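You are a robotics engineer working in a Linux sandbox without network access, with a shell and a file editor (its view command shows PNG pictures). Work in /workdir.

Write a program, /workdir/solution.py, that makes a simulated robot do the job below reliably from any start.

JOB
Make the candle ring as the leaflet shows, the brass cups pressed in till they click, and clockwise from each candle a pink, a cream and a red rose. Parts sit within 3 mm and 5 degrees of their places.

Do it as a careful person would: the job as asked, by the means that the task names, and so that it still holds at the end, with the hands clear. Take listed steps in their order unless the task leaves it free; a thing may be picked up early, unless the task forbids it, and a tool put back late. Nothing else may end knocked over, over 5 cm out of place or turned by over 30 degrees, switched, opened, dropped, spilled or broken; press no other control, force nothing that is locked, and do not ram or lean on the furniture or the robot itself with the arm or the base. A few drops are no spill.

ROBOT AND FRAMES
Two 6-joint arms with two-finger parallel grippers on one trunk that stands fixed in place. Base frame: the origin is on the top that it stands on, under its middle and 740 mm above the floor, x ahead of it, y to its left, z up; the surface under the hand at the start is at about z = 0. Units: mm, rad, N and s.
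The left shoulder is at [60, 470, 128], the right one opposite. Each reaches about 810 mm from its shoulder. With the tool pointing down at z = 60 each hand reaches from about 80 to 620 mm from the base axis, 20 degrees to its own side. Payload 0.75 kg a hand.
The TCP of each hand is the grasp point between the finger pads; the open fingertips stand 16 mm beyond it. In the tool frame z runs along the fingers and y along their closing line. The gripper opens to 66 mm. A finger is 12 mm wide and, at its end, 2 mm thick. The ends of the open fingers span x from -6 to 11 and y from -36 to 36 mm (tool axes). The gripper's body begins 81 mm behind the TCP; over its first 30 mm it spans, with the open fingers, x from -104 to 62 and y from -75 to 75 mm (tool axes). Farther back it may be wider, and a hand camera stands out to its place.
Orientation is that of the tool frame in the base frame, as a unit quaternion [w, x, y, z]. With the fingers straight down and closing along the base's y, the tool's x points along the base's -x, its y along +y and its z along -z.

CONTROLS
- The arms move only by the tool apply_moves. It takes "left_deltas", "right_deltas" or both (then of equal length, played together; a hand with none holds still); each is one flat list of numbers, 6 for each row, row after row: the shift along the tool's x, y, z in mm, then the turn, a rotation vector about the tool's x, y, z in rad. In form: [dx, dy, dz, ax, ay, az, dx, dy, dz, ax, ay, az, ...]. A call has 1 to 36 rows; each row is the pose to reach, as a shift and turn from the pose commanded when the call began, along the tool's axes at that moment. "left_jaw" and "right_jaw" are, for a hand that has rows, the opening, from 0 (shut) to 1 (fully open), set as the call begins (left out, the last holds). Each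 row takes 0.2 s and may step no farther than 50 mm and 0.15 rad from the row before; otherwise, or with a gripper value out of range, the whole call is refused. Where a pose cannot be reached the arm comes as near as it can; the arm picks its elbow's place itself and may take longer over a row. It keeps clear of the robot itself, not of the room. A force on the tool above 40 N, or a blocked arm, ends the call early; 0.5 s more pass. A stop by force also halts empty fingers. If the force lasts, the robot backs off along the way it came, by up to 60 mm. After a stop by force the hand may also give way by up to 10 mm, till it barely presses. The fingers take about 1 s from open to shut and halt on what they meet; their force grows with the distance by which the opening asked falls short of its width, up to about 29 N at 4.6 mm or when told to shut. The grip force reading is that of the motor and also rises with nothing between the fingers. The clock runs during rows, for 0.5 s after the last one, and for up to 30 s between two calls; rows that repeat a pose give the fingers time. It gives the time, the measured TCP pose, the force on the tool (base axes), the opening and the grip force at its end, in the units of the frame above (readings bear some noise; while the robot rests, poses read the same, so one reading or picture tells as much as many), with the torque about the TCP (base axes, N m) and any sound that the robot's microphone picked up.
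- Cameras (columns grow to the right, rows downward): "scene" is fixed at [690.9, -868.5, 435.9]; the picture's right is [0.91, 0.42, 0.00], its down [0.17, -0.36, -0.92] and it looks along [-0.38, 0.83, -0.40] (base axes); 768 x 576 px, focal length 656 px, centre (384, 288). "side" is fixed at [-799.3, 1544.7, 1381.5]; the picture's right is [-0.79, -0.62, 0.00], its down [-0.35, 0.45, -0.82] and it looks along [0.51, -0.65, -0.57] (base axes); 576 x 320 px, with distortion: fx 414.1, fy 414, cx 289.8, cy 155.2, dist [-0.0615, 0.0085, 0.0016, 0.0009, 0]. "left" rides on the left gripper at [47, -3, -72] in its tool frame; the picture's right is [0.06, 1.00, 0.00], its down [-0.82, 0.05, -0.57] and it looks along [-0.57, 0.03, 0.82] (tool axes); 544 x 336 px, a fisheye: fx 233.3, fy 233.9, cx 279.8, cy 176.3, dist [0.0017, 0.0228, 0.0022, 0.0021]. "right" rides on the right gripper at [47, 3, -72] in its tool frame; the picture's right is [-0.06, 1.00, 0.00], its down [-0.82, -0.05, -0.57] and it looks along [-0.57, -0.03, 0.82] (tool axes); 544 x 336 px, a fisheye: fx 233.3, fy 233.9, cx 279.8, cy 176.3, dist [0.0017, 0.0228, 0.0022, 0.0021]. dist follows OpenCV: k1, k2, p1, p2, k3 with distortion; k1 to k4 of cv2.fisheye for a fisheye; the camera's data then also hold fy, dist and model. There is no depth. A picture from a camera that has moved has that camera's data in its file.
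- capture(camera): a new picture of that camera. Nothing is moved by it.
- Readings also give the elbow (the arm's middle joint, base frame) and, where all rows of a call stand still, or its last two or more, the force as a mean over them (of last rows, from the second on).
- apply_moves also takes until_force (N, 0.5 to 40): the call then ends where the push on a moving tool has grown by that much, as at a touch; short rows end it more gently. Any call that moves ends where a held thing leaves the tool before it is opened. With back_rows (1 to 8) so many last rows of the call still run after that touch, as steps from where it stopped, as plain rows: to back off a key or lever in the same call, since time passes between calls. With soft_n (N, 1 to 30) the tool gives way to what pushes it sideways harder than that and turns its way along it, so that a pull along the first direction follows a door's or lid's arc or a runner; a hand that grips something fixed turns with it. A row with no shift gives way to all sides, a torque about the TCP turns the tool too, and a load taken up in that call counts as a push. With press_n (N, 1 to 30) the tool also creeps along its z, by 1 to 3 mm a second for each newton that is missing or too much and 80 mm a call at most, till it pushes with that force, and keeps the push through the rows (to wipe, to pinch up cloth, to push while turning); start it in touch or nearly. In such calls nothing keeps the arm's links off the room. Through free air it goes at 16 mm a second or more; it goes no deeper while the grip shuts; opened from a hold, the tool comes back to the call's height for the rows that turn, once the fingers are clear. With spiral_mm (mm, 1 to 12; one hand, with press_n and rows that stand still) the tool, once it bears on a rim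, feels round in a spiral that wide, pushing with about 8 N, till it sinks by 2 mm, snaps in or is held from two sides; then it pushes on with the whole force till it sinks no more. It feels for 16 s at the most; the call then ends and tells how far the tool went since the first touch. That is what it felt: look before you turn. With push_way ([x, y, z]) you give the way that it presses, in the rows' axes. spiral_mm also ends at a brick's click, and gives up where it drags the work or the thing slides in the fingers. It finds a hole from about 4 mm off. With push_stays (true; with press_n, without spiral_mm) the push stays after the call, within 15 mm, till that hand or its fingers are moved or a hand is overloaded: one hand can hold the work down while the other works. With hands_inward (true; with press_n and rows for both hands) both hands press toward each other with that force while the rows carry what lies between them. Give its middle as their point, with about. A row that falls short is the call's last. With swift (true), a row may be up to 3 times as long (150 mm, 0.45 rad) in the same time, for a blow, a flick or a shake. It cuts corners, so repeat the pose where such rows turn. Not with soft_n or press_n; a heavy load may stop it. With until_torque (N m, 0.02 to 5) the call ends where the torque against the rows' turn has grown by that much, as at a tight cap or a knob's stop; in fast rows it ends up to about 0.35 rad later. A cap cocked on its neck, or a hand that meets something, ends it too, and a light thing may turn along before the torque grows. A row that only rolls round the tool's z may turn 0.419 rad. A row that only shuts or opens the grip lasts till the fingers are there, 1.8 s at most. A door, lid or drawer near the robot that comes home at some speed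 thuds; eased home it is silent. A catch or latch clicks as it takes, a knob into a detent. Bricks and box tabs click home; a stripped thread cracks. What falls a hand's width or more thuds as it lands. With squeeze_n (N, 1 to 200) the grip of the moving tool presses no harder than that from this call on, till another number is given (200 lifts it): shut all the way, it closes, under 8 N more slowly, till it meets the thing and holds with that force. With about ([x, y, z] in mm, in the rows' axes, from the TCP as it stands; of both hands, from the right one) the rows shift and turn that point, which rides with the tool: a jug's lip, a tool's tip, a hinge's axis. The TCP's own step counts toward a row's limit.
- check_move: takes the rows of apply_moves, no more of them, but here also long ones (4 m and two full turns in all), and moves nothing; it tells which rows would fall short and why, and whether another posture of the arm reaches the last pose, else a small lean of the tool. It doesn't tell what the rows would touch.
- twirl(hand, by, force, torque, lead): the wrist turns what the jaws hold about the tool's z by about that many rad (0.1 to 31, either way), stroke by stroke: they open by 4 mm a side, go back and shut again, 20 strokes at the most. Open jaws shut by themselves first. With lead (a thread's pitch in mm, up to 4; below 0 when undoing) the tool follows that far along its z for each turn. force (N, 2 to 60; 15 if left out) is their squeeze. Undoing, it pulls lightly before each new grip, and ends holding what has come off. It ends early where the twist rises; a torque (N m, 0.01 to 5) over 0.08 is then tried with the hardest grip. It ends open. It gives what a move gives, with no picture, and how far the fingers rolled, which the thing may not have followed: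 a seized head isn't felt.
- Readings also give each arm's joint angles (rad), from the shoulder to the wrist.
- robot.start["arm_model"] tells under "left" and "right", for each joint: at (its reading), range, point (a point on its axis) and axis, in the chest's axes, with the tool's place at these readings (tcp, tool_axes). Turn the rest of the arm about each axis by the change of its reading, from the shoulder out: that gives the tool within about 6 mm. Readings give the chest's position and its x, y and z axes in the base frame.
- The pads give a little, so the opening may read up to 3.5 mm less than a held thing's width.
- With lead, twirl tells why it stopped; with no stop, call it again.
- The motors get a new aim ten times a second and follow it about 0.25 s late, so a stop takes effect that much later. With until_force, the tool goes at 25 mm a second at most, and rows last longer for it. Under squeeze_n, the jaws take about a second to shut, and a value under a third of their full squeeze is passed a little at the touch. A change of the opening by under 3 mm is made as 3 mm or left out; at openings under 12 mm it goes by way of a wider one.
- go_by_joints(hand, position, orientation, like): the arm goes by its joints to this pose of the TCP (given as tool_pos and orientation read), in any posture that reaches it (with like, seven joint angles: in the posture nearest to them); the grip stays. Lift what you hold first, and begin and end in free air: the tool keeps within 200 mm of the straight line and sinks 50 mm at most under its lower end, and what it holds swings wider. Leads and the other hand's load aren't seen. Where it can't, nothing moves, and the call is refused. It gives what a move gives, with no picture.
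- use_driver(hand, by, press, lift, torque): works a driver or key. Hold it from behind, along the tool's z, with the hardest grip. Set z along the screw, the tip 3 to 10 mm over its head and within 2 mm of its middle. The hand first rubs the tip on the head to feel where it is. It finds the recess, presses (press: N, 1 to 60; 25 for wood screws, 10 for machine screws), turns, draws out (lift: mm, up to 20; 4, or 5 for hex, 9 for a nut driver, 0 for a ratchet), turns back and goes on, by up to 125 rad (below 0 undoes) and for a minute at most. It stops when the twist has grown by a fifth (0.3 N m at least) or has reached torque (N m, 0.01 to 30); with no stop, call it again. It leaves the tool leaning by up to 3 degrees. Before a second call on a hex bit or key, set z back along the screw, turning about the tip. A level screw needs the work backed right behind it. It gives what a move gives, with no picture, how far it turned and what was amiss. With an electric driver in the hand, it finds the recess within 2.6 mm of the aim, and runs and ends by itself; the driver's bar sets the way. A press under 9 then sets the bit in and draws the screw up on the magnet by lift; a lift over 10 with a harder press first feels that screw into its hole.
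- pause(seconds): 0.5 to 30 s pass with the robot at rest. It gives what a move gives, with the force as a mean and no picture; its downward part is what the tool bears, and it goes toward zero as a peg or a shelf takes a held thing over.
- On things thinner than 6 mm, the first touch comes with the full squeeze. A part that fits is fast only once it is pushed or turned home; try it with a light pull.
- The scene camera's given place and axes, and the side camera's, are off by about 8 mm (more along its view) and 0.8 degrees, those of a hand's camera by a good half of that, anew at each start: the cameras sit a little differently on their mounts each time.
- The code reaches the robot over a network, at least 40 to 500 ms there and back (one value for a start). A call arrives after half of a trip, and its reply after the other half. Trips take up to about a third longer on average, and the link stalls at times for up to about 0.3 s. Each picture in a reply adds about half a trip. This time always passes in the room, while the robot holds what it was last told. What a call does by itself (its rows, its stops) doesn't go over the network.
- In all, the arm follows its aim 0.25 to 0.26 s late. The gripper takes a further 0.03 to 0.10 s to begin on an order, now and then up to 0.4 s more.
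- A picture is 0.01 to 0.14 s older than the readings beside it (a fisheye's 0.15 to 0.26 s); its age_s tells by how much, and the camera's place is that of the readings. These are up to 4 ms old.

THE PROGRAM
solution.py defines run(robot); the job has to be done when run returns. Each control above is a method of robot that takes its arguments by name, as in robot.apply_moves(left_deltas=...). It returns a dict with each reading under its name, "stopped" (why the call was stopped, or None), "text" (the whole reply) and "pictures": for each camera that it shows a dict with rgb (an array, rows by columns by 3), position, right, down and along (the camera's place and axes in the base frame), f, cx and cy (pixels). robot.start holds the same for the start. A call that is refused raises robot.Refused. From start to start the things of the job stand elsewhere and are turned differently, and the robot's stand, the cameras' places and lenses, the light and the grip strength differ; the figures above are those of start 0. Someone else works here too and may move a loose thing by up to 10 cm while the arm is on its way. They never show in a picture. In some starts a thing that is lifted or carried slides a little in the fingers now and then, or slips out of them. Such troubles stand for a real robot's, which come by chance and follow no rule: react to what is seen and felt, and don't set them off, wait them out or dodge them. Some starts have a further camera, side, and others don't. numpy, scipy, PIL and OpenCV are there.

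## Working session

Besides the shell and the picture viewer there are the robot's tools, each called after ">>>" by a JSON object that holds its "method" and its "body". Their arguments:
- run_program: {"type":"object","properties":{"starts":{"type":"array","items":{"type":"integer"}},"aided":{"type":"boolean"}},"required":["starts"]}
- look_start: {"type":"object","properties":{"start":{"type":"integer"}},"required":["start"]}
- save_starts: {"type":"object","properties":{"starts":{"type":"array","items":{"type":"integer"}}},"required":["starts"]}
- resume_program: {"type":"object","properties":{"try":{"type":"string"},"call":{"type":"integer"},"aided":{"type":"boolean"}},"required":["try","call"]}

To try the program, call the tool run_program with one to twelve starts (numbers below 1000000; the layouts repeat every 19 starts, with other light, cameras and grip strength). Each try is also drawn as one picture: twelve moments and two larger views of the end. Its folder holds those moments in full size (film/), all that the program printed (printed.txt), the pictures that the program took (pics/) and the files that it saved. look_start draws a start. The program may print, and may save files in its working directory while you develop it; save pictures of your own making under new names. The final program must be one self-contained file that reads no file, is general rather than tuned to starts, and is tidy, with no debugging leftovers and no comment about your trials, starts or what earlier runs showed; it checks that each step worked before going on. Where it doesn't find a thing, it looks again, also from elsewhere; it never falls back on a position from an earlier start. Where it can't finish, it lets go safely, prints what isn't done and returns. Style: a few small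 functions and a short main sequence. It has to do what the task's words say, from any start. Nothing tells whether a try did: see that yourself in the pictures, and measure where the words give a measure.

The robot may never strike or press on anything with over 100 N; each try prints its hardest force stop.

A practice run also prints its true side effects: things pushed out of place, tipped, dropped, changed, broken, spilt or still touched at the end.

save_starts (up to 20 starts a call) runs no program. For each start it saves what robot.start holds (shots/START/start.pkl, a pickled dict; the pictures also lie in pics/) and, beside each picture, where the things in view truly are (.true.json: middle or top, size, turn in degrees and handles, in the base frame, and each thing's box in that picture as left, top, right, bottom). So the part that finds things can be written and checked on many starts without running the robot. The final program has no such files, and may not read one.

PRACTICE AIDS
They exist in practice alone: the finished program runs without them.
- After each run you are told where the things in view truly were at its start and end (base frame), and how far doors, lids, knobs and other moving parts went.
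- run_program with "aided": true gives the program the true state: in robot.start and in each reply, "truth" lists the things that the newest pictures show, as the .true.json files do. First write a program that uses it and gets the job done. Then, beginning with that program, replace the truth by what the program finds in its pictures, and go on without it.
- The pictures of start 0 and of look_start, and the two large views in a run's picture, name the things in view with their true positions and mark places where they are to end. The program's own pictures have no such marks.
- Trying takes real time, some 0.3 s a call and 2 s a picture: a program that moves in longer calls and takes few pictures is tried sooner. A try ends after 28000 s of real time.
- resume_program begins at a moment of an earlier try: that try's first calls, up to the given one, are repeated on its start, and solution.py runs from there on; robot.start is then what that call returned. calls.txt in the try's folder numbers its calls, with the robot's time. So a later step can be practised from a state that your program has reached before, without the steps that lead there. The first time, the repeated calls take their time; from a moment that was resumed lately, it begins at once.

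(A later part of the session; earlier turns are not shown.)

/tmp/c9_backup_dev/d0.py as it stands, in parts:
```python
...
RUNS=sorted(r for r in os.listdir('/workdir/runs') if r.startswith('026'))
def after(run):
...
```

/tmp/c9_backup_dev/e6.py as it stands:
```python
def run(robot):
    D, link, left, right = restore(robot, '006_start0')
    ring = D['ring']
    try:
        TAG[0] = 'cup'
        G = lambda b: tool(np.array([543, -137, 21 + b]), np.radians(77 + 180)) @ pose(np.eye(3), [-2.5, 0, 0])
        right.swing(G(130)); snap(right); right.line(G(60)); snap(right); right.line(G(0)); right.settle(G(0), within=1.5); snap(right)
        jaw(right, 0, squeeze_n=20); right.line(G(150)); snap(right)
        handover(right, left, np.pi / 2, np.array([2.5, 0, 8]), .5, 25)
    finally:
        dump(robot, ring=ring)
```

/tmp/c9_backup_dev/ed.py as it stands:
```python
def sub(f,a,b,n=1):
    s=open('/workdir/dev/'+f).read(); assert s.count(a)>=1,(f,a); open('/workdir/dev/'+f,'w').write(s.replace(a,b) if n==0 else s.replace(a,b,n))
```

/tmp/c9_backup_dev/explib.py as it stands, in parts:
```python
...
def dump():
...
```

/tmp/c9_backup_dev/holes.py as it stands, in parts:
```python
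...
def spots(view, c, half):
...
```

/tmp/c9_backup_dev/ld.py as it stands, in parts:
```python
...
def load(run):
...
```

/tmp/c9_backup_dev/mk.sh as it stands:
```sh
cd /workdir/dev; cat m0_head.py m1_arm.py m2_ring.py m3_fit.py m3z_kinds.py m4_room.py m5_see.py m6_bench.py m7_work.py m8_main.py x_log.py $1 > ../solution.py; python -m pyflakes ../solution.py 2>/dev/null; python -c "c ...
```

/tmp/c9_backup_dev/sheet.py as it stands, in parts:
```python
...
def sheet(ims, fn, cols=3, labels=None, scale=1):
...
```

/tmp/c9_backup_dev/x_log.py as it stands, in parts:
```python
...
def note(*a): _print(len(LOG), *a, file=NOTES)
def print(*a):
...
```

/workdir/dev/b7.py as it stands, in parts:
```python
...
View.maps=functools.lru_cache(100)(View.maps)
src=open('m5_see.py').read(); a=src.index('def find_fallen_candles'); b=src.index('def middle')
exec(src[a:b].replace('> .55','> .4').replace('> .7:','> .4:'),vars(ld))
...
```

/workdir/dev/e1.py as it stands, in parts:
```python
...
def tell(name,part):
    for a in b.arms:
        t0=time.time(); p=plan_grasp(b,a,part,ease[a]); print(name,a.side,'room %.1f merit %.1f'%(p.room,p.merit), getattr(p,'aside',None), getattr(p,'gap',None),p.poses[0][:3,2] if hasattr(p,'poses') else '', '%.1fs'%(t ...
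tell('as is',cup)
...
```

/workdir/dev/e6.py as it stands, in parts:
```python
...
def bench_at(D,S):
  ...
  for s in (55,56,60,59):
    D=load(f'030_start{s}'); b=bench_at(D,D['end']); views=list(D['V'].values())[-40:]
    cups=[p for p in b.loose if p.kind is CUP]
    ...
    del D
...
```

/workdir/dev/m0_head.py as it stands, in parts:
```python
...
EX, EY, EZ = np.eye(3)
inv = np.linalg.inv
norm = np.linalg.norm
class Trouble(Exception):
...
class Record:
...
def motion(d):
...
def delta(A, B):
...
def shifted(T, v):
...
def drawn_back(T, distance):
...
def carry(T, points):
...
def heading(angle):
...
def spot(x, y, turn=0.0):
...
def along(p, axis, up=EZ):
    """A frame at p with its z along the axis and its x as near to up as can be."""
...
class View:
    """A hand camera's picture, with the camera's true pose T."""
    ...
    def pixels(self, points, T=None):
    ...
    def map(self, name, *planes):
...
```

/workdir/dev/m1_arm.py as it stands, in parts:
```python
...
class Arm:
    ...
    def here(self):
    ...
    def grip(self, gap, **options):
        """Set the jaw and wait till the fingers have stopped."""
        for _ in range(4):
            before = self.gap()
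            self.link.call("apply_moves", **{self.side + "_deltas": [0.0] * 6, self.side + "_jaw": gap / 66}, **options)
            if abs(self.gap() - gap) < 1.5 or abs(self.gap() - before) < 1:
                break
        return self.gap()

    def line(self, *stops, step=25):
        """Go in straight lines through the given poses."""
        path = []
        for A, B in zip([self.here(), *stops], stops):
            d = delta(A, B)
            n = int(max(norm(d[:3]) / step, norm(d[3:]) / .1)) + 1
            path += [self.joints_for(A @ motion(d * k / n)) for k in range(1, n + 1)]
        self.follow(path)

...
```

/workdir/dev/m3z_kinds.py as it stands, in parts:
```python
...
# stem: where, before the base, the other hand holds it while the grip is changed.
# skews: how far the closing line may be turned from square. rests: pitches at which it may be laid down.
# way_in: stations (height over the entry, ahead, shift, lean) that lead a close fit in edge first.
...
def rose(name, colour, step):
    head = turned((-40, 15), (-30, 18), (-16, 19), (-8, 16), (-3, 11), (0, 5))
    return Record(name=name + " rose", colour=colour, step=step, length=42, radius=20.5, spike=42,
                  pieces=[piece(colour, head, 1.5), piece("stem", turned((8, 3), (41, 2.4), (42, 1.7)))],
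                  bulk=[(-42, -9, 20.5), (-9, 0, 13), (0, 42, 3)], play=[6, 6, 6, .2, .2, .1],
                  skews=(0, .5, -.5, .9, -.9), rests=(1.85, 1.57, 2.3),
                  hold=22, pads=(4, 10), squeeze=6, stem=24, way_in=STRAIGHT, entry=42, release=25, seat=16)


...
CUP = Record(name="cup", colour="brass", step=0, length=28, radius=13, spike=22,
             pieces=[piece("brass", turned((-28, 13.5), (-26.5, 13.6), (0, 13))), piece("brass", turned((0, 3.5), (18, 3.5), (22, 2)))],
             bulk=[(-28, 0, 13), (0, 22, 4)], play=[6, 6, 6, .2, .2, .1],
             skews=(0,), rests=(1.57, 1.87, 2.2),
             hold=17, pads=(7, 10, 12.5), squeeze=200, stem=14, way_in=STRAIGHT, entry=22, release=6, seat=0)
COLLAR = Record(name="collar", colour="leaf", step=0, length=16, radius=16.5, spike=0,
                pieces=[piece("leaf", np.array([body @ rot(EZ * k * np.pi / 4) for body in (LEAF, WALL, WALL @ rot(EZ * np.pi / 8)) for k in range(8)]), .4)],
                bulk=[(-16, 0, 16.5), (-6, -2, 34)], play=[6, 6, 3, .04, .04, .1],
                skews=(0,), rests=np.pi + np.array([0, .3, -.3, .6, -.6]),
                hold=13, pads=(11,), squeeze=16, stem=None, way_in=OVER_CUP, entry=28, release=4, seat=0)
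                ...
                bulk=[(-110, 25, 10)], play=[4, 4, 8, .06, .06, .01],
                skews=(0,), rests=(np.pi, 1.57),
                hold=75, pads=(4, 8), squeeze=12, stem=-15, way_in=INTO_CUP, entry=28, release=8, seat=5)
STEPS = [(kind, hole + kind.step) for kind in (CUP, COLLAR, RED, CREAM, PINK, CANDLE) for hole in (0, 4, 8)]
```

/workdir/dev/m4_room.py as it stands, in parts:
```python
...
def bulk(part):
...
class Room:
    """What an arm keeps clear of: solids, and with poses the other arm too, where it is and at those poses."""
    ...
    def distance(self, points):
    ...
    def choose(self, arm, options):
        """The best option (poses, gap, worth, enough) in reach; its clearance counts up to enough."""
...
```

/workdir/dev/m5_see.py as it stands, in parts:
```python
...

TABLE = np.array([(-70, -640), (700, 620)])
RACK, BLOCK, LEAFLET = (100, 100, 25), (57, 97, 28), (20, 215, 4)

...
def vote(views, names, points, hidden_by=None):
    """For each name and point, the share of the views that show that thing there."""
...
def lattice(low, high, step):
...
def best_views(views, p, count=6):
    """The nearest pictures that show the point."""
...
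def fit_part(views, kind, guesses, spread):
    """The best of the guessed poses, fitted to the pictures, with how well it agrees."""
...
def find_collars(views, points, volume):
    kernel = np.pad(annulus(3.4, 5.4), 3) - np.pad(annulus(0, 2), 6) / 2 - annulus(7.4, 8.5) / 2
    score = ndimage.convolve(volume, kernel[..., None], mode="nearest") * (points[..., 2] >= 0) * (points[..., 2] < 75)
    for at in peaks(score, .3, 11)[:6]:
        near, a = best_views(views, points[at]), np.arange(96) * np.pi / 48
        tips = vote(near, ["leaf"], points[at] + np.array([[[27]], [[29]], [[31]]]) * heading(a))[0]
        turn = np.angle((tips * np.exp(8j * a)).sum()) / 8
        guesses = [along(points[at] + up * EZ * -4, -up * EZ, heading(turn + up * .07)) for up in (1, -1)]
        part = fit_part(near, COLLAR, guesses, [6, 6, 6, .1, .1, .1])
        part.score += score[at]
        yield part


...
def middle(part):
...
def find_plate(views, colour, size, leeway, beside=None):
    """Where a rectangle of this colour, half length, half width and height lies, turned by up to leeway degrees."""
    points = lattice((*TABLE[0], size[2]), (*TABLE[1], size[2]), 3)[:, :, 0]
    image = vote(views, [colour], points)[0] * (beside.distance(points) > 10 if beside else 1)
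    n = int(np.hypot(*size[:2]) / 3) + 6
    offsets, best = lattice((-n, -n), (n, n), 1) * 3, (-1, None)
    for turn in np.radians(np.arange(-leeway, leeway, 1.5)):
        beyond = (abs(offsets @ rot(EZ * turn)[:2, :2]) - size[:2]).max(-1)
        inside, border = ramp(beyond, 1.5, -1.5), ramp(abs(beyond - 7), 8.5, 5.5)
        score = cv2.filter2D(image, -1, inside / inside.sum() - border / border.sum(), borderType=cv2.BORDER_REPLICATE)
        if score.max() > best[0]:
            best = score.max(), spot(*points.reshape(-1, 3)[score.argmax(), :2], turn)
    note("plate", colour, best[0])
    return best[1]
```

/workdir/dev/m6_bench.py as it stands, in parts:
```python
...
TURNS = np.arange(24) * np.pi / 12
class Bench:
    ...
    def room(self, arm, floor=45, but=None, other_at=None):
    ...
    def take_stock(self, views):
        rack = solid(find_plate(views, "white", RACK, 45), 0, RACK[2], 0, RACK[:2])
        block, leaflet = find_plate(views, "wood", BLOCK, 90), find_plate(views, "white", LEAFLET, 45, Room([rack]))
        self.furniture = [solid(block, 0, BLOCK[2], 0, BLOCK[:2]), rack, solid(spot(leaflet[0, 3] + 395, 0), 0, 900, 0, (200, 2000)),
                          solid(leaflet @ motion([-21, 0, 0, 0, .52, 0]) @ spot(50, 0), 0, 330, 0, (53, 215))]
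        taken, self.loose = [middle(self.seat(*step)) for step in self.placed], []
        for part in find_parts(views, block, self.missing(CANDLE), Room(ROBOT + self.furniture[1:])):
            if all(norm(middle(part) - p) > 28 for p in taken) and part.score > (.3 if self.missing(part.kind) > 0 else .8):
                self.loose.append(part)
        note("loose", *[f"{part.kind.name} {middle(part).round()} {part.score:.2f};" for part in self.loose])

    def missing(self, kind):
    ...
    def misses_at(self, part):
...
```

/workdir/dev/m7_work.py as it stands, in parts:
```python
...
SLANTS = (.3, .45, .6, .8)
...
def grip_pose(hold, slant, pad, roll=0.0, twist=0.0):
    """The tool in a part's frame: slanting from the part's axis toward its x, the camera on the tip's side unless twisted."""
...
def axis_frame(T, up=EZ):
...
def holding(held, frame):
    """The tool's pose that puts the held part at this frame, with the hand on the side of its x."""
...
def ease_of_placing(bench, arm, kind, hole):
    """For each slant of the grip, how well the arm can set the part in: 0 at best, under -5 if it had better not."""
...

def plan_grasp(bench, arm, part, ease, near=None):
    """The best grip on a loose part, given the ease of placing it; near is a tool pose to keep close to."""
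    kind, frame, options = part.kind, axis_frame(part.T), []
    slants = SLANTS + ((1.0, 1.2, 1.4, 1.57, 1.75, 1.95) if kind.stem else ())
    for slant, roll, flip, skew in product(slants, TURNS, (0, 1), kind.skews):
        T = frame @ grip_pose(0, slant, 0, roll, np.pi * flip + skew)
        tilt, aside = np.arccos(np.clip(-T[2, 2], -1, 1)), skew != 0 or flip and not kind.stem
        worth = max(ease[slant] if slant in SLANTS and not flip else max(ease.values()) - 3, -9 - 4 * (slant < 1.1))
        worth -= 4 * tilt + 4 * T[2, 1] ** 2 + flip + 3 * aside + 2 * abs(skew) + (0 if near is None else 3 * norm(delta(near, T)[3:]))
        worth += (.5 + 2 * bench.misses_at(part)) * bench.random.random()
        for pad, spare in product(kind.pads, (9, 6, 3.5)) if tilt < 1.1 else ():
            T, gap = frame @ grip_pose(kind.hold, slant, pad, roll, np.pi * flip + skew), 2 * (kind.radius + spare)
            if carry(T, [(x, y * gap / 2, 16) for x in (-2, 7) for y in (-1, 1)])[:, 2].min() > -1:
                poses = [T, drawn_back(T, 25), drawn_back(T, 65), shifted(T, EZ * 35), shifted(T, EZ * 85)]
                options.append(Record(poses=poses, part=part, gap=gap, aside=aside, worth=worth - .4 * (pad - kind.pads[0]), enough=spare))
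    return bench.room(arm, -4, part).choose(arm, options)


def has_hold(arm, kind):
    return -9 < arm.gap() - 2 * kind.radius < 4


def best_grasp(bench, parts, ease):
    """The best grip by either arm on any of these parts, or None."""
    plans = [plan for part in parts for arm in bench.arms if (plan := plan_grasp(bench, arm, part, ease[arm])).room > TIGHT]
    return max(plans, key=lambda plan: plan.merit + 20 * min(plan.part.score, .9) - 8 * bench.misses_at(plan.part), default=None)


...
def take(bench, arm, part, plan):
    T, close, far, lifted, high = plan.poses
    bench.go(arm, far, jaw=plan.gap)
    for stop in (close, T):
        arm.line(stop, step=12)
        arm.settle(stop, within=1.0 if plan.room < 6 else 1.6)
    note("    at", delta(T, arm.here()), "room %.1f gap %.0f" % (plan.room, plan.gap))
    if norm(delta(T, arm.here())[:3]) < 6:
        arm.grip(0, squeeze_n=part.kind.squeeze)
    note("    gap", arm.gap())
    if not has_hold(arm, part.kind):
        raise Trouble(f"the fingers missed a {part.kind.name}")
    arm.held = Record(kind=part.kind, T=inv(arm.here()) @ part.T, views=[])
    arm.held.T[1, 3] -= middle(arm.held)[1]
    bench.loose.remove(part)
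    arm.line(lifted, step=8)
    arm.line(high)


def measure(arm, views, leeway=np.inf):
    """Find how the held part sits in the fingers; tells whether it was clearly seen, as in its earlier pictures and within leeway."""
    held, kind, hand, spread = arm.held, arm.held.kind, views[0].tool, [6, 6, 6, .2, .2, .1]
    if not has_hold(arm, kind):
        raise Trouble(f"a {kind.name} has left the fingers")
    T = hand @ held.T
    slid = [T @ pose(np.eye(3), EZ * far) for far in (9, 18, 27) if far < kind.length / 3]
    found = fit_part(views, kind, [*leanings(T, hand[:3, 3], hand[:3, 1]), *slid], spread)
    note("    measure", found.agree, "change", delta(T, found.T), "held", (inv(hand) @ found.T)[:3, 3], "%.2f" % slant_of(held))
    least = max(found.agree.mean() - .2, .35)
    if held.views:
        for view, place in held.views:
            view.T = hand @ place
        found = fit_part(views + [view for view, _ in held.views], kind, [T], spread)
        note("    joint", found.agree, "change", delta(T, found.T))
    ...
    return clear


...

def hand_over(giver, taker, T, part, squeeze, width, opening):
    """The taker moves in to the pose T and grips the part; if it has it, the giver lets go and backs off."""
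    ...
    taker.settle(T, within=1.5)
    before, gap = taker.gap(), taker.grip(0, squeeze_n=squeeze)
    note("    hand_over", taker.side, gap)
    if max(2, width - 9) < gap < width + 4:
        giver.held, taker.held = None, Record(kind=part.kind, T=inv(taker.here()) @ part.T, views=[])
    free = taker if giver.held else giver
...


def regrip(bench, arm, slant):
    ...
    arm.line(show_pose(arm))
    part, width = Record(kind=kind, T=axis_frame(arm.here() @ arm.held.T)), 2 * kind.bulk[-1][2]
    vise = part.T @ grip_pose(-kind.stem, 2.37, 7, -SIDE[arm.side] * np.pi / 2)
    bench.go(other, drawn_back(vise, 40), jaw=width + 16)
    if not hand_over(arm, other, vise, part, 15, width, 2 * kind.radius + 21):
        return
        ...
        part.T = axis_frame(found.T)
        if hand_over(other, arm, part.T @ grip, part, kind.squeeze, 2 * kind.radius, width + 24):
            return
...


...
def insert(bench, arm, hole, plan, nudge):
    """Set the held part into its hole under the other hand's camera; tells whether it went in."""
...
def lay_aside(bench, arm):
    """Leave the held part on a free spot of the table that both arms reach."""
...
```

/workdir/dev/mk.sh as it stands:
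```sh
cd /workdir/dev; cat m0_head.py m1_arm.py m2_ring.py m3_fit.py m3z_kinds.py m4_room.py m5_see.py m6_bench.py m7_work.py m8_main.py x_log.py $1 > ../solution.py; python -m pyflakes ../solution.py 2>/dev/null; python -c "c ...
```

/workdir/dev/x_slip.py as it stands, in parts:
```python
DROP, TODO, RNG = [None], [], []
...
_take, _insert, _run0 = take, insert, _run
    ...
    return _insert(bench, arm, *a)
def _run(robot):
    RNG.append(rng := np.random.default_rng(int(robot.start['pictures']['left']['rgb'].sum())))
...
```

```bash
cd /workdir/dev; cat > e7.py <<'EOF'
from d0 import *
import ld,functools; ld.note=lambda *a:None
View.maps=functools.lru_cache(100)(View.maps)
def cases():
    for run in RUNS:
        D,views,T=after(run)
        for t in T:
            if t['name']=='leaf collar': yield run,t,best_views(views,t['p'])
    D=load('030_start63'); 
    for lo,hi in ((602,727),(734,858),(875,999)):
        views=[v for i,v in D['V'].items() if lo<=i<hi]
        t=[t for e in D['log'][lo:hi] for t in e['reply'].get('truth') or [] if t['name']=='leaf collar' and t['centre'][2]<40][0]; t['p']=np.array(t['centre'])+np.r_[D['end']['ring'][:2]-[372,2],0]
        yield '63',t,best_views(views,t['p'])
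def pack(v): d=dict(vars(v)); d['arm']={k:x for k,x in vars(v.arm).items() if k in('tint','level','trust','fingers','side')}; return d
C=[(r,t,[*map(pack,vs)]) for r,t,vs in cases()]; pickle.dump(C,open('/tmp/col.pkl','wb'))
EOF
python e7.py; cat > e8.py <<'EOF'
from ld import *
import ld,functools
View.maps=functools.lru_cache(100)(View.maps)
def unpack(d): v=View.__new__(View); vars(v).update(d); v.arm=Record(**d['arm']); return v
C=[(r,t,[*map(unpack,vs)]) for r,t,vs in pickle.load(open('/tmp/col.pkl','rb'))]
if __name__=='__main__':
  ims=[];lab=[]
  for r,t,near in C:
    p=t['p']+EZ*(-4 if t['tilt']<90 else 4); a=np.arange(96)*np.pi/48
    tips=vote(near,['leaf'],p+np.array([[[27]],[[29]],[[31]]])*heading(a))[0]; turn=np.angle((tips*np.exp(8j*a)).sum())/8
    F=[fit_part(near,COLLAR,[along(p+up*EZ*-4,-up*EZ,heading(turn+up*.07))],[6,6,6,.1,.1,.1]) for up in (1,-1)]
    print(r,t['centre'],t['tilt'],*['%.2f z%.0f'%(f.score+.15*(f.T[2,2]>.8),middle(f)[2]) for f in F],near[0].arm.trust,sep='  ')
    if t['tilt']>90 or len(ims)<4:
        for v in near[:2]:
            u=v.pixels(t['p']).astype(int); ims.append(cv2.resize(np.pad(v.rgb,((200,200),(200,200),(0,0)))[u[1]+145:u[1]+255,u[0]+145:u[0]+255],None,fx=2,fy=2)); lab.append(f"{r[-2:]} {t['tilt']}")
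  sheet(ims,'/tmp/a.png',6,lab)
EOF
python e8.py
```

```text
Traceback (most recent call last):
  File "/workdir/dev/e7.py", line 15, in <module>
    C=[(r,t,[*map(pack,vs)]) for r,t,vs in cases()]; pickle.dump(C,open('/tmp/col.pkl','wb'))
                                           ~~~~~^^
  File "/workdir/dev/e7.py", line 12, in cases
    t=[t for e in D['log'][lo:hi] for t in e['reply'].get('truth') or [] if t['name']=='leaf collar' and t['centre'][2]<40][0]; t['p']=np.array(t['centre'])+np.r_[D['end']['ring'][:2]-[372,2],0]
      ~~~~~~~~~~~~~~~~~~~~~~~~~~~~~~~~~~~~~~~~~~~~~~~~~~~~~~~~~~~~~~~~~~~~~~~~~~~~~~~~~~~~~~~~~~~~~~~~~~~~~~~~~~~~~~~~~~~~~^^^
IndexError: list index out of range
Traceback (most recent call last):
  File "/workdir/dev/e8.py", line 5, in <module>
    C=[(r,t,[*map(unpack,vs)]) for r,t,vs in pickle.load(open('/tmp/col.pkl','rb'))]
                                                         ~~~~^^^^^^^^^^^^^^^^^^^^^
FileNotFoundError: [Errno 2] No such file or directory: '/tmp/col.pkl'
```

View /tmp/a.png

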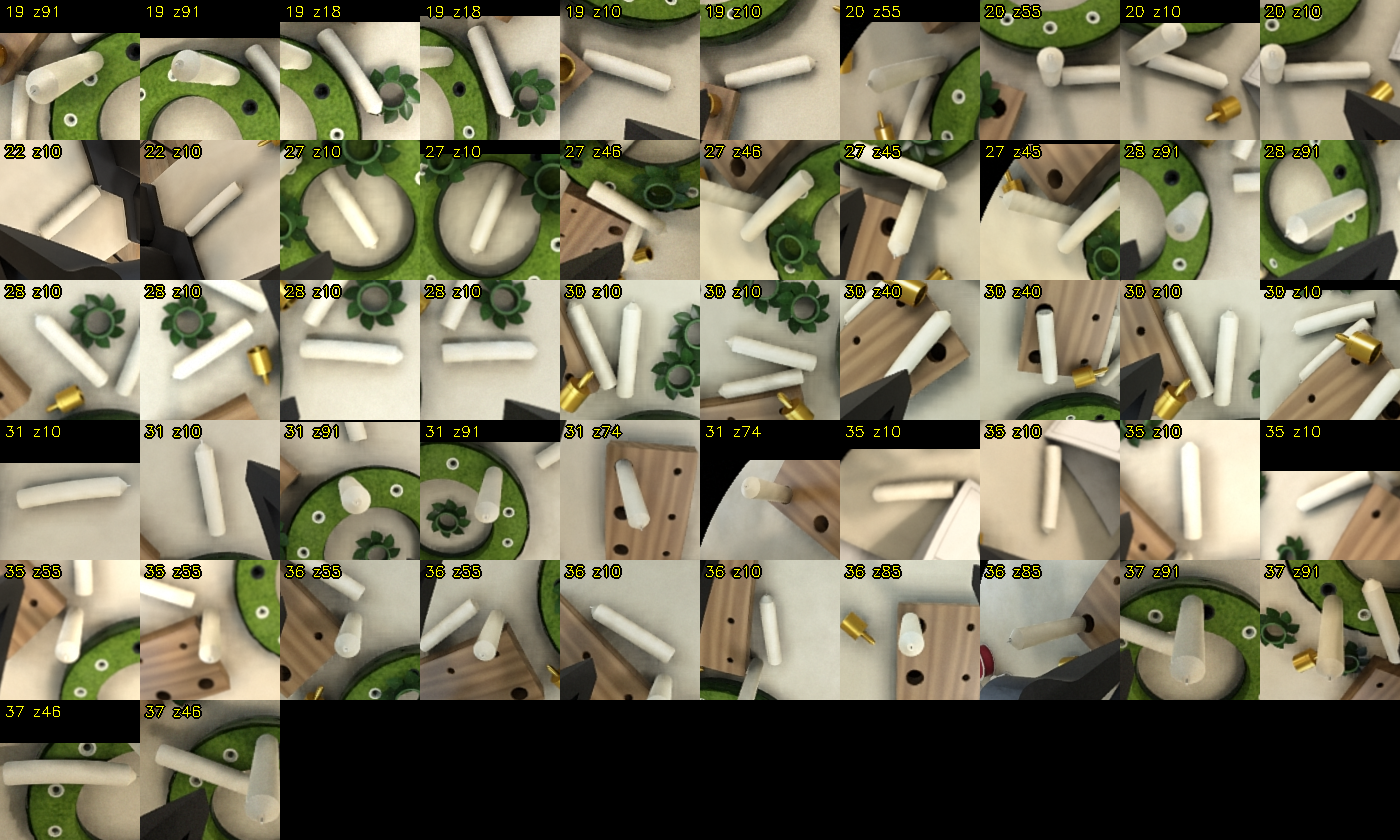

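```bash
cd /workdir/dev; python - <<'EOF'
s=open('e7.py').read()
a=s.index("        t=[t for e in D['log'][lo:hi]"); b=s.index("        yield '63'")
s=s[:a]+"        t=dict(centre=[398,16,8],tilt=180,p=np.array([398.,16,8]) if lo<800 else np.array([404.,24,8])); print({(*t['centre'],t['tilt']) for e in D['log'][lo:hi] for t in e['reply'].get('truth') or [] if t['name']=='leaf collar'})\n"+s[b:]
open('e7.py','w').write(s)
EOF
python e7.py; python e8.py
```

```text
set()
set()
{(402.0, 24.0, 8.0, 180), (334.0, -85.0, 44.0, 0), (469.0, 10.0, 44.0, 0)}
026_start19  [240.0, -117.0, 10.0]  174  0.46 z17  0.54 z9  1.0
026_start19  [221.0, -226.0, 8.0]  0  0.74 z9  0.46 z2  1.0
026_start19  [368.0, -453.0, 8.0]  0  0.67 z8  0.46 z4  1.0
026_start20  [363.0, -13.0, 8.0]  0  0.72 z8  0.34 z1  1.0
026_start20  [159.0, -277.0, 8.0]  0  0.65 z9  0.40 z3  1.0
026_start20  [382.0, -192.0, 38.0]  0  0.75 z38  0.57 z33  1.0
026_start22  [332.0, -132.0, 44.0]  0  0.66 z44  0.49 z37  1.0
026_start22  [387.0, -194.0, 8.0]  0  0.66 z6  0.24 z1  1.0
026_start22  [225.0, -509.0, 8.0]  0  0.76 z8  0.43 z1  1.0
026_start27  [246.0, -442.0, 8.0]  0  0.76 z8  0.40 z1  1.0
026_start27  [310.0, -101.0, 44.0]  0  0.64 z44  0.49 z37  1.0
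026_start27  [432.0, -94.0, 44.0]  0  0.69 z44  0.52 z38  1.0
026_start28  [220.0, -199.0, 8.0]  0  0.72 z8  0.39 z3  1.0
026_start28  [115.0, -37.0, 8.0]  0  0.63 z8  0.30 z1  1.0
026_start28  [451.0, -124.0, 8.0]  180  0.43 z11  0.47 z6  1.0
026_start30  [183.0, -197.0, 8.0]  0  0.64 z8  0.37 z2  1.0
026_start30  [231.0, -170.0, 9.0]  4  0.62 z9  0.41 z5  1.0
026_start30  [142.0, -332.0, 8.0]  0  0.73 z8  0.43 z2  1.0
026_start31  [419.0, -146.0, 19.0]  141  0.13 z28  0.15 z13  1.0
026_start31  [344.0, -26.0, 8.0]  0  0.72 z8  0.35 z1  1.0
026_start31  [206.0, -418.0, 8.0]  0  0.76 z9  0.45 z3  1.0
026_start35  [71.0, -100.0, 8.0]  0  0.55 z7  0.23 z1  1.0
026_start35  [217.0, -373.0, 8.0]  0  0.72 z8  0.41 z2  1.0
026_start35  [82.0, -325.0, 8.0]  0  0.67 z9  0.27 z1  1.0
026_start36  [201.0, -489.0, 8.0]  0  0.76 z8  0.40 z0  1.0
026_start36  [480.0, -175.0, 8.0]  180  0.57 z13  0.62 z6  1.0
026_start36  [278.0, -122.0, 44.0]  0  0.69 z44  0.54 z39  1.0
026_start37  [265.0, -80.0, 8.0]  0  0.72 z8  0.43 z3  1.0
026_start37  [376.0, -93.0, 8.0]  0  0.58 z7  0.26 z2  1.0
026_start37  [107.0, 82.0, 8.0]  0  0.69 z7  0.34 z2  1.0
63  [398, 16, 8]  180  0.52 z13  0.57 z6  1.0
63  [398, 16, 8]  180  0.57 z13  0.63 z6  1.0
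63  [398, 16, 8]  180  0.43 z12  0.47 z6  1.0
```

View /tmp/a.png

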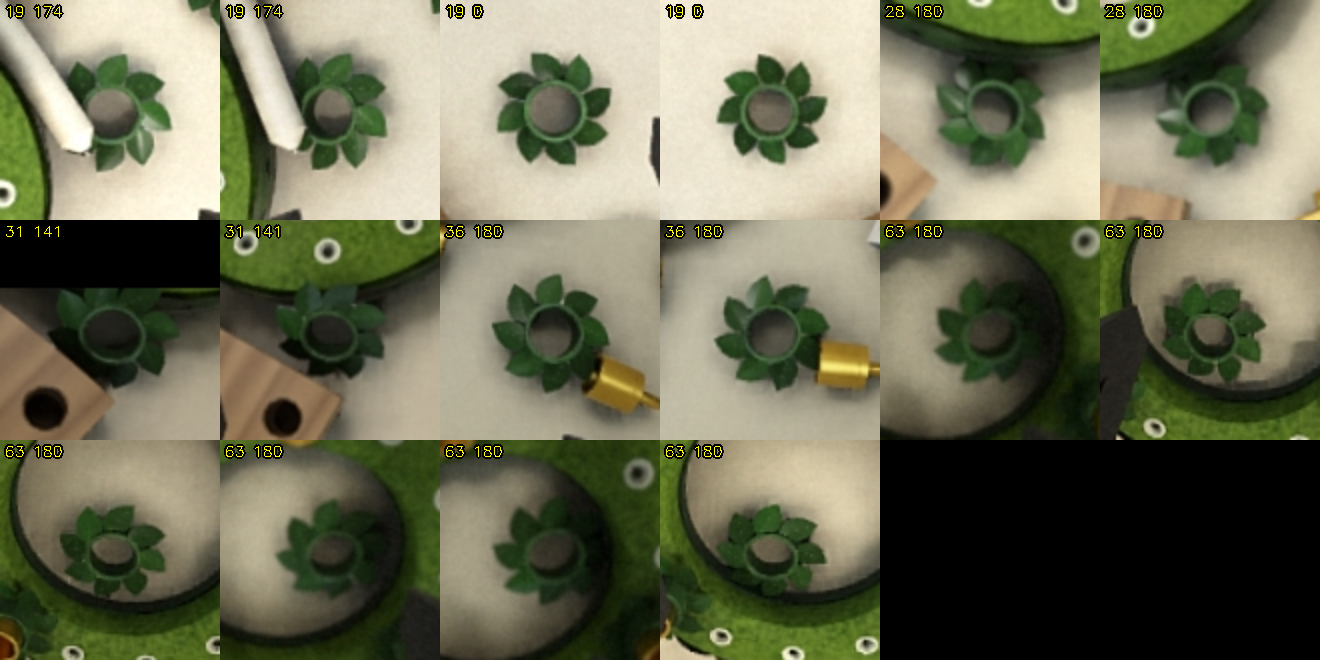

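```bash
cd /workdir/dev; cat > /tmp/e.py <<'EOF'
import sys; sys.path.insert(0,'/workdir/dev')
from ed import sub
sub('m3z_kinds.py','''# skews: how far the closing line may be turned from square. rests: pitches at which it may be laid down.''','''# skews: how far the closing line may be turned from square. ends: other grips (hold, radius), just to move it.
# rests: pitches at which it may be laid down; a collar that is set on edge tips upright.''')
sub('m3z_kinds.py','skews=(0, .5, -.5, .9, -.9), rests=','skews=(0, .5, -.5, .9, -.9), ends=[(-24, 3)], rests=')
sub('m3z_kinds.py','skews=(0,), rests=(1.57, 1.87, 2.2)','skews=(0,), ends=[(-14, 4)], rests=(1.57, 1.87, 2.2)')
sub('m3z_kinds.py','skews=(0,), rests=np.pi + np.array([0, .3, -.3, .6, -.6])','skews=(0,), ends=[(-2, 16.5)], rests=np.pi + np.array([0, .3, -.3, .6, -.6, 1.35, -1.35])')
sub('m3z_kinds.py','skews=(0,), rests=(np.pi, 1.57)','skews=(0,), ends=[], rests=(np.pi, 1.57)')
sub('m5_see.py','''        guesses = [along(points[at] + up * EZ * -4, -up * EZ, heading(turn + up * .07)) for up in (1, -1)]
        part = fit_part(near, COLLAR, guesses, [6, 6, 6, .1, .1, .1])
''','''        guesses = [along(points[at] + up * EZ * -4, -up * EZ, heading(turn + up * .07)) for up in (1, -1)]
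        upright, upturned = (fit_part(near, COLLAR, [guess], [6, 6, 6, .1, .1, .1]) for guess in guesses)
        part = upright if upright.score > upturned.score + .18 else upturned
''')
sub('m5_see.py','''TABLE = np.array([(-70, -640), (700, 620)])
''','''TABLE, BY_THE_WALL = np.array([(-70, -640), (790, 620)]), 700
''')
sub('m5_see.py','''points = lattice((*TABLE[0], size[2]), (*TABLE[1], size[2]), 3)[:, :, 0]''','''points = lattice((*TABLE[0], size[2]), (BY_THE_WALL, TABLE[1, 1], size[2]), 3)[:, :, 0]''')
sub('m6_bench.py','''            if all(norm(middle(part) - p) > 28 for p in taken) and part.score > (.3 if self.missing(part.kind) > 0 else .8):
''','''            sure = part.score > .8 and middle(part)[0] < BY_THE_WALL
            if all(norm(middle(part) - p) > 28 for p in taken) and (sure or part.score > .3 and self.missing(part.kind) > 0):
''')
s=open('/workdir/dev/m7_work.py').read()
a=s.index('def plan_grasp('); b=s.index('def best_grasp(')
s=s[:a]+'''def plan_grasp(bench, arm, part, ease, near=None):
    """The best grip on a loose part, given the ease of placing it; near is a tool pose to keep close to."""
    kind, frame, options = part.kind, axis_frame(part.T), []
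    slants = SLANTS + ((1.0, 1.2, 1.4, 1.57, 1.75, 1.95) if kind.stem else ())
    grips = [*product([(kind.hold, kind.radius)], slants, kind.skews), *product(kind.ends, (1.57, 1.95, 2.3), [0])]
    for ((hold, radius), slant, skew), roll, flip in product(grips, TURNS, (0, 1)):
        T = frame @ grip_pose(0, slant, 0, roll, np.pi * flip + skew)
        tilt, aside = np.arccos(np.clip(-T[2, 2], -1, 1)), hold < 0 or skew != 0 or flip and not kind.stem
        worth = max(ease[slant] if slant in SLANTS and not flip else max(ease.values()) - 3, -9 - 4 * (slant < 1.1))
        worth -= 4 * tilt + 4 * T[2, 1] ** 2 + flip + 3 * aside + 6 * (hold < 0) + 2 * abs(skew)
        worth += (.5 + 2 * bench.misses_at(part)) * bench.random.random() - (0 if near is None else 3 * norm(delta(near, T)[3:]))
        for pad, spare in product(kind.pads, (9, 6, 3.5)) if tilt < 1.1 else ():
            T, gap = frame @ grip_pose(hold, slant, pad, roll, np.pi * flip + skew), 2 * (radius + spare)
            if carry(T, [(x, y * gap / 2, 16) for x in (-2, 7) for y in (-1, 1)])[:, 2].min() > -1:
                poses = [T, drawn_back(T, 25), drawn_back(T, 65), shifted(T, EZ * 35), shifted(T, EZ * 85)]
                options.append(Record(poses=poses, part=part, radius=radius, gap=gap, aside=aside,
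                                      worth=worth - .4 * (pad - kind.pads[0]), enough=spare))
    return bench.room(arm, -4, part).choose(arm, options)


def has_hold(arm, radius):
    return max(2, 2 * radius - 9) < arm.gap() < 2 * radius + 4


'''+s[b:]
s=s.replace('if not has_hold(arm, part.kind):','if not has_hold(arm, plan.radius):').replace('if not has_hold(arm, kind):','if not has_hold(arm, kind.radius):')
s=s.replace('''def hand_over(giver, taker, T, part, squeeze, width, opening):''','''def hand_over(giver, taker, T, part, squeeze, radius, opening):''')
s=s.replace('''    before, gap = taker.gap(), taker.grip(0, squeeze_n=squeeze)
    note("    hand_over", taker.side, gap)
    if max(2, width - 9) < gap < width + 4:
''','''    before = taker.gap()
    taker.grip(0, squeeze_n=squeeze)
    note("    hand_over", taker.side, taker.gap())
    if has_hold(taker, radius):
''')
s=s.replace('part, width = Record(kind=kind, T=axis_frame(arm.here() @ arm.held.T)), 2 * kind.bulk[-1][2]','part, radius = Record(kind=kind, T=axis_frame(arm.here() @ arm.held.T)), kind.bulk[-1][2]')
s=s.replace('jaw=width + 16)','jaw=2 * radius + 16)').replace('part, 15, width, 2 * kind.radius + 21)','part, 15, radius, 2 * kind.radius + 21)').replace('kind.squeeze, 2 * kind.radius, width + 24)','kind.squeeze, kind.radius, 2 * radius + 24)')
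open('/workdir/dev/m7_work.py','w').write(s)
sub('m1_arm.py','''                break
        return self.gap()

    def line''','''                break

    def line''') if False else None
EOF
python /tmp/e.py; grep -n "\.grip(" m*.py; grep -n "width" m7_work.py
```

```text
m7_work.py:133:        arm.grip(0, squeeze_n=part.kind.squeeze)
m7_work.py:179:    taker.grip(0, squeeze_n=squeeze)
m7_work.py:184:    free.grip(opening if free is giver else before)
m7_work.py:273:            arm.grip(plan.gap)
m7_work.py:298:    arm.grip(plan.gap)
m8_main.py:13:            arm.grip(min(arm.gap() + 14, 66))
```

```bash
cd /workdir/dev; python - <<'EOF'
from ed import sub
sub('m1_arm.py','''                break
        return self.gap()
''','''                break
''')
EOF
cat > e9.py <<'EOF'
from e6 import *
import ld,time,functools; ld.note=lambda *a:None
View.maps=functools.lru_cache(100)(View.maps)
def fake_lay(b,arm,plan):
    part=plan.part; arm.held=Record(kind=part.kind,T=inv(plan.poses[0])@part.T); b.loose.remove(part); got=[]
    b.park=lambda a:None
    def go(a,T,jaw=None): got.append(T); raise Trouble('ok')
    b.go=go; _c=Room.choose
    def ch(s,a,o): p=_c(s,a,o); print('      lay room %.1f'%p.room, (p.poses[0]@arm.held.T)[:3,2:].T.ravel(),'tool',p.poses[0][:3,2]); return p
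    Room.choose=ch
    try: lay_aside(b,arm)
    except Trouble as t: pass
    Room.choose=_c; arm.held=None; b.loose.append(part)
for s,kind,n in ((55,CUP,None),(56,CUP,None),(60,CUP,None),(59,CUP,None),(63,COLLAR,727)):
    D=load(f'030_start{s}'); b=bench_at(D,D['snaps'][n] if n else D['end']); views=[v for i,v in D['V'].items() if not n or i<n][-40:]
    for a in b.arms: a.other=b.arms[1-b.arms.index(a)]
    t0=time.time(); b.take_stock(views); print(s,'%.0fs'%(time.time()-t0),len(b.loose),[(p.kind.name,middle(p).round(),round(p.score,2)) for p in b.loose if p.kind is kind or middle(p)[0]>650])
    ease={a:ease_of_placing(b,a,kind,8) for a in b.arms}
    for c in [p for p in b.loose if p.kind is kind]:
        for a in b.arms:
            t0=time.time(); p=plan_grasp(b,a,c,ease[a]); print('  ',c.T[:3,2],a.side,'room %.1f merit %.1f'%(p.room,p.merit),getattr(p,'radius',0),'%.1fs'%(time.time()-t0), p.poses[0][:3,2] if p.room>-99 else '')
            if p.room>-6: fake_lay(b,a,p)
    del D
EOF
python e9.py
```

```text
55 12s 16 [('cup', array([ 493., -183.,   14.]), np.float64(1.1))]
   [-0.02  0.    1.  ] left room -inf merit -inf 0 0.1s 
   [-0.02  0.    1.  ] right room 9.0 merit -5.9 4 0.0s [-0.32  0.66 -0.67]
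      lay room 1.5 [  0.26  -0.97   0.   110.78  -2.9   15.12] tool [-0.17  0.64 -0.75]
56 11s 16 [('cup', array([ 407., -382.,   13.]), np.float64(1.02))]
   [-0.07  0.01  1.  ] left room -inf merit -inf 0 0.1s 
   [-0.07  0.01  1.  ] right room 9.0 merit -7.7 4 0.0s [-0.68  0.15 -0.72]
      lay room 9.2 [  0.87  -0.5    0.   112.6   78.5   15.12] tool [-0.58  0.33 -0.75]
60 11s 16 [('cup', array([ 215., -361.,   13.]), np.float64(1.06))]
   [ 0.11 -0.01  0.99] left room -inf merit -inf 0 0.1s 
   [ 0.11 -0.01  0.99] right room 9.0 merit -5.7 4 0.1s [ 0.38 -0.58 -0.72]
      lay room 9.2 [   0.71   -0.71    0.    172.12 -162.12   15.12] tool [-0.47  0.47 -0.75]
59 12s 16 [('cup', array([ 725., -220.,   13.]), np.float64(1.13))]
   [ 0.96 -0.27 -0.07] left room -inf merit -inf 0 0.1s 
   [ 0.96 -0.27 -0.07] right room 9.0 merit -3.0 13 0.2s [ 0.75 -0.21 -0.62]
      lay room 10.0 [ -0.97   0.26   0.    87.1  -99.22  15.12] tool [-0.8   0.21 -0.56]
63 11s 13 [('collar', array([398.,  16.,   6.]), np.float64(1.19))]
   [ 0.01 -0.    1.  ] left room -7.1 merit -40.6 16.5 0.2s [ 0.72 -0.16 -0.67]
   [ 0.01 -0.    1.  ] right room -7.1 merit -40.4 16.5 0.1s [ 0.72 -0.16 -0.67]
```

```bash
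cd /workdir/dev; python - <<'EOF'
from ed import sub
sub('m7_work.py','(1.57, 1.95, 2.3), [0])','(1.57, 1.95, 2.3, 2.55), [0])')
sub('m7_work.py','+ 6 * (hold < 0) +','+ 6 * (hold < 0) + 4 * (slant > 2.5) +')
sub('m3z_kinds.py','rests=np.pi + np.array([0, .3, -.3, .6, -.6, 1.35, -1.35])','rests=np.pi + np.outer([0, .3, .6, 1.35, 1.6], [1, -1]).ravel()[1:]')
EOF
sed -i 's/for s,kind,n in .*/for s,kind,n in ((55,CUP,None),(63,COLLAR,727),(63,COLLAR,999)):/' e9.py; python e9.py
```

```text
55 11s 16 [('cup', array([ 493., -183.,   14.]), np.float64(1.1))]
   [-0.02  0.    1.  ] left room -inf merit -inf 0 0.1s 
   [-0.02  0.    1.  ] right room 9.0 merit -6.0 4 0.1s [ 0.06  0.74 -0.67]
      lay room 9.2 [   0.71   -0.71    0.    152.12 -182.12   15.12] tool [-0.47  0.47 -0.75]
63 12s 13 [('collar', array([398.,  16.,   6.]), np.float64(1.19))]
   [ 0.01 -0.    1.  ] left room 9.0 merit -10.0 16.5 0.2s [ 0.53  0.17 -0.83]
      lay room 5.5 [  0.71   0.71   0.03  95.65 -94.35  35.63] tool [-0.58 -0.58 -0.58]
   [ 0.01 -0.    1.  ] right room 9.0 merit -9.9 16.5 0.1s [ 0.46  0.3  -0.83]
      lay room 5.5 [  -0.97   -0.26    0.03   82.28 -122.07   35.63] tool [ 0.79  0.21 -0.58]
63 12s 13 [('collar', array([404.,  24.,   6.]), np.float64(1.13))]
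   [0.02 0.01 1.  ] left room 9.0 merit -10.1 16.5 0.2s [ 0.47  0.27 -0.84]
      lay room 5.5 [  0.71   0.71   0.03  95.65 -94.35  35.63] tool [-0.58 -0.58 -0.58]
   [0.02 0.01 1.  ] right room 9.0 merit -9.8 16.5 0.1s [ 0.47  0.27 -0.84]
      lay room 5.5 [  -0.97   -0.26    0.03   82.28 -122.07   35.63] tool [ 0.79  0.21 -0.58]
```

```bash
cd /workdir/dev; python - <<'EOF'
from ed import sub
sub('m3z_kinds.py','rests=np.pi + np.outer([0, .3, .6, 1.35, 1.6], [1, -1]).ravel()[1:]','rests=np.pi + np.array([0, .3, -.3, .6, -.6, 1.35, -1.35, 1.6, -1.6])')
s=open('x_slip.py').read()
s=s[:s.index('def _run(robot):')]+'''
_take2 = take
def take(bench, arm, part, plan):
    flip = (len(bench.placed), 'flip') in TODO
    if flip: TODO.remove((len(bench.placed), 'flip')); keep = TODO[:]; TODO[:] = []
    _take2(bench, arm, part, plan)
    if flip:
        TODO[:] = keep; opts = []; spots = lattice((120, -400, 90), (520, 100, 90), 30).reshape(-1, 3)
        free = bench.room(arm, -200).distance(spots * [1, 1, .15])
        for p in RNG[0].permutation(spots[free > 55])[:25]:
            for turn, pitch in product(TURNS, (np.pi + 2.1, np.pi - 2.1)):
                T = holding(arm.held, shifted(spot(0, 0, turn) @ motion([0, 0, 0, 0, pitch, 0]) @ spot(0, 0, np.pi), p))
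                opts.append(Record(poses=[T], gap=50, enough=10, worth=0))
        best = bench.room(arm, 0, other_at=()).choose(arm, opts)
        if best.room > 0:
            bench.go(arm, best.poses[0]); note('DROP', 'flip', (arm.here() @ arm.held.T)[:3, 3])
            arm.held = None; arm.grip(50); arm.grip(0)
            raise Trouble('deliberate drop')
def check_ring(bench): pass
def _run(robot):
    RNG.append(rng := np.random.default_rng(int(robot.start['pictures']['left']['rgb'].sum())))
    del STEPS[6:]
    for k in (0, 1, 2): TODO.append((k, int(rng.choice([0, 0, 0, 1, 2, -5]))))
    TODO.extend([(4, 'flip'), (5, -5)])
    note('todo', TODO)
    _run0(robot)
'''
open('x_slip2.py','w').write(s)
EOF
sh mk.sh x_slip2.py
```

```text
(no output)
```

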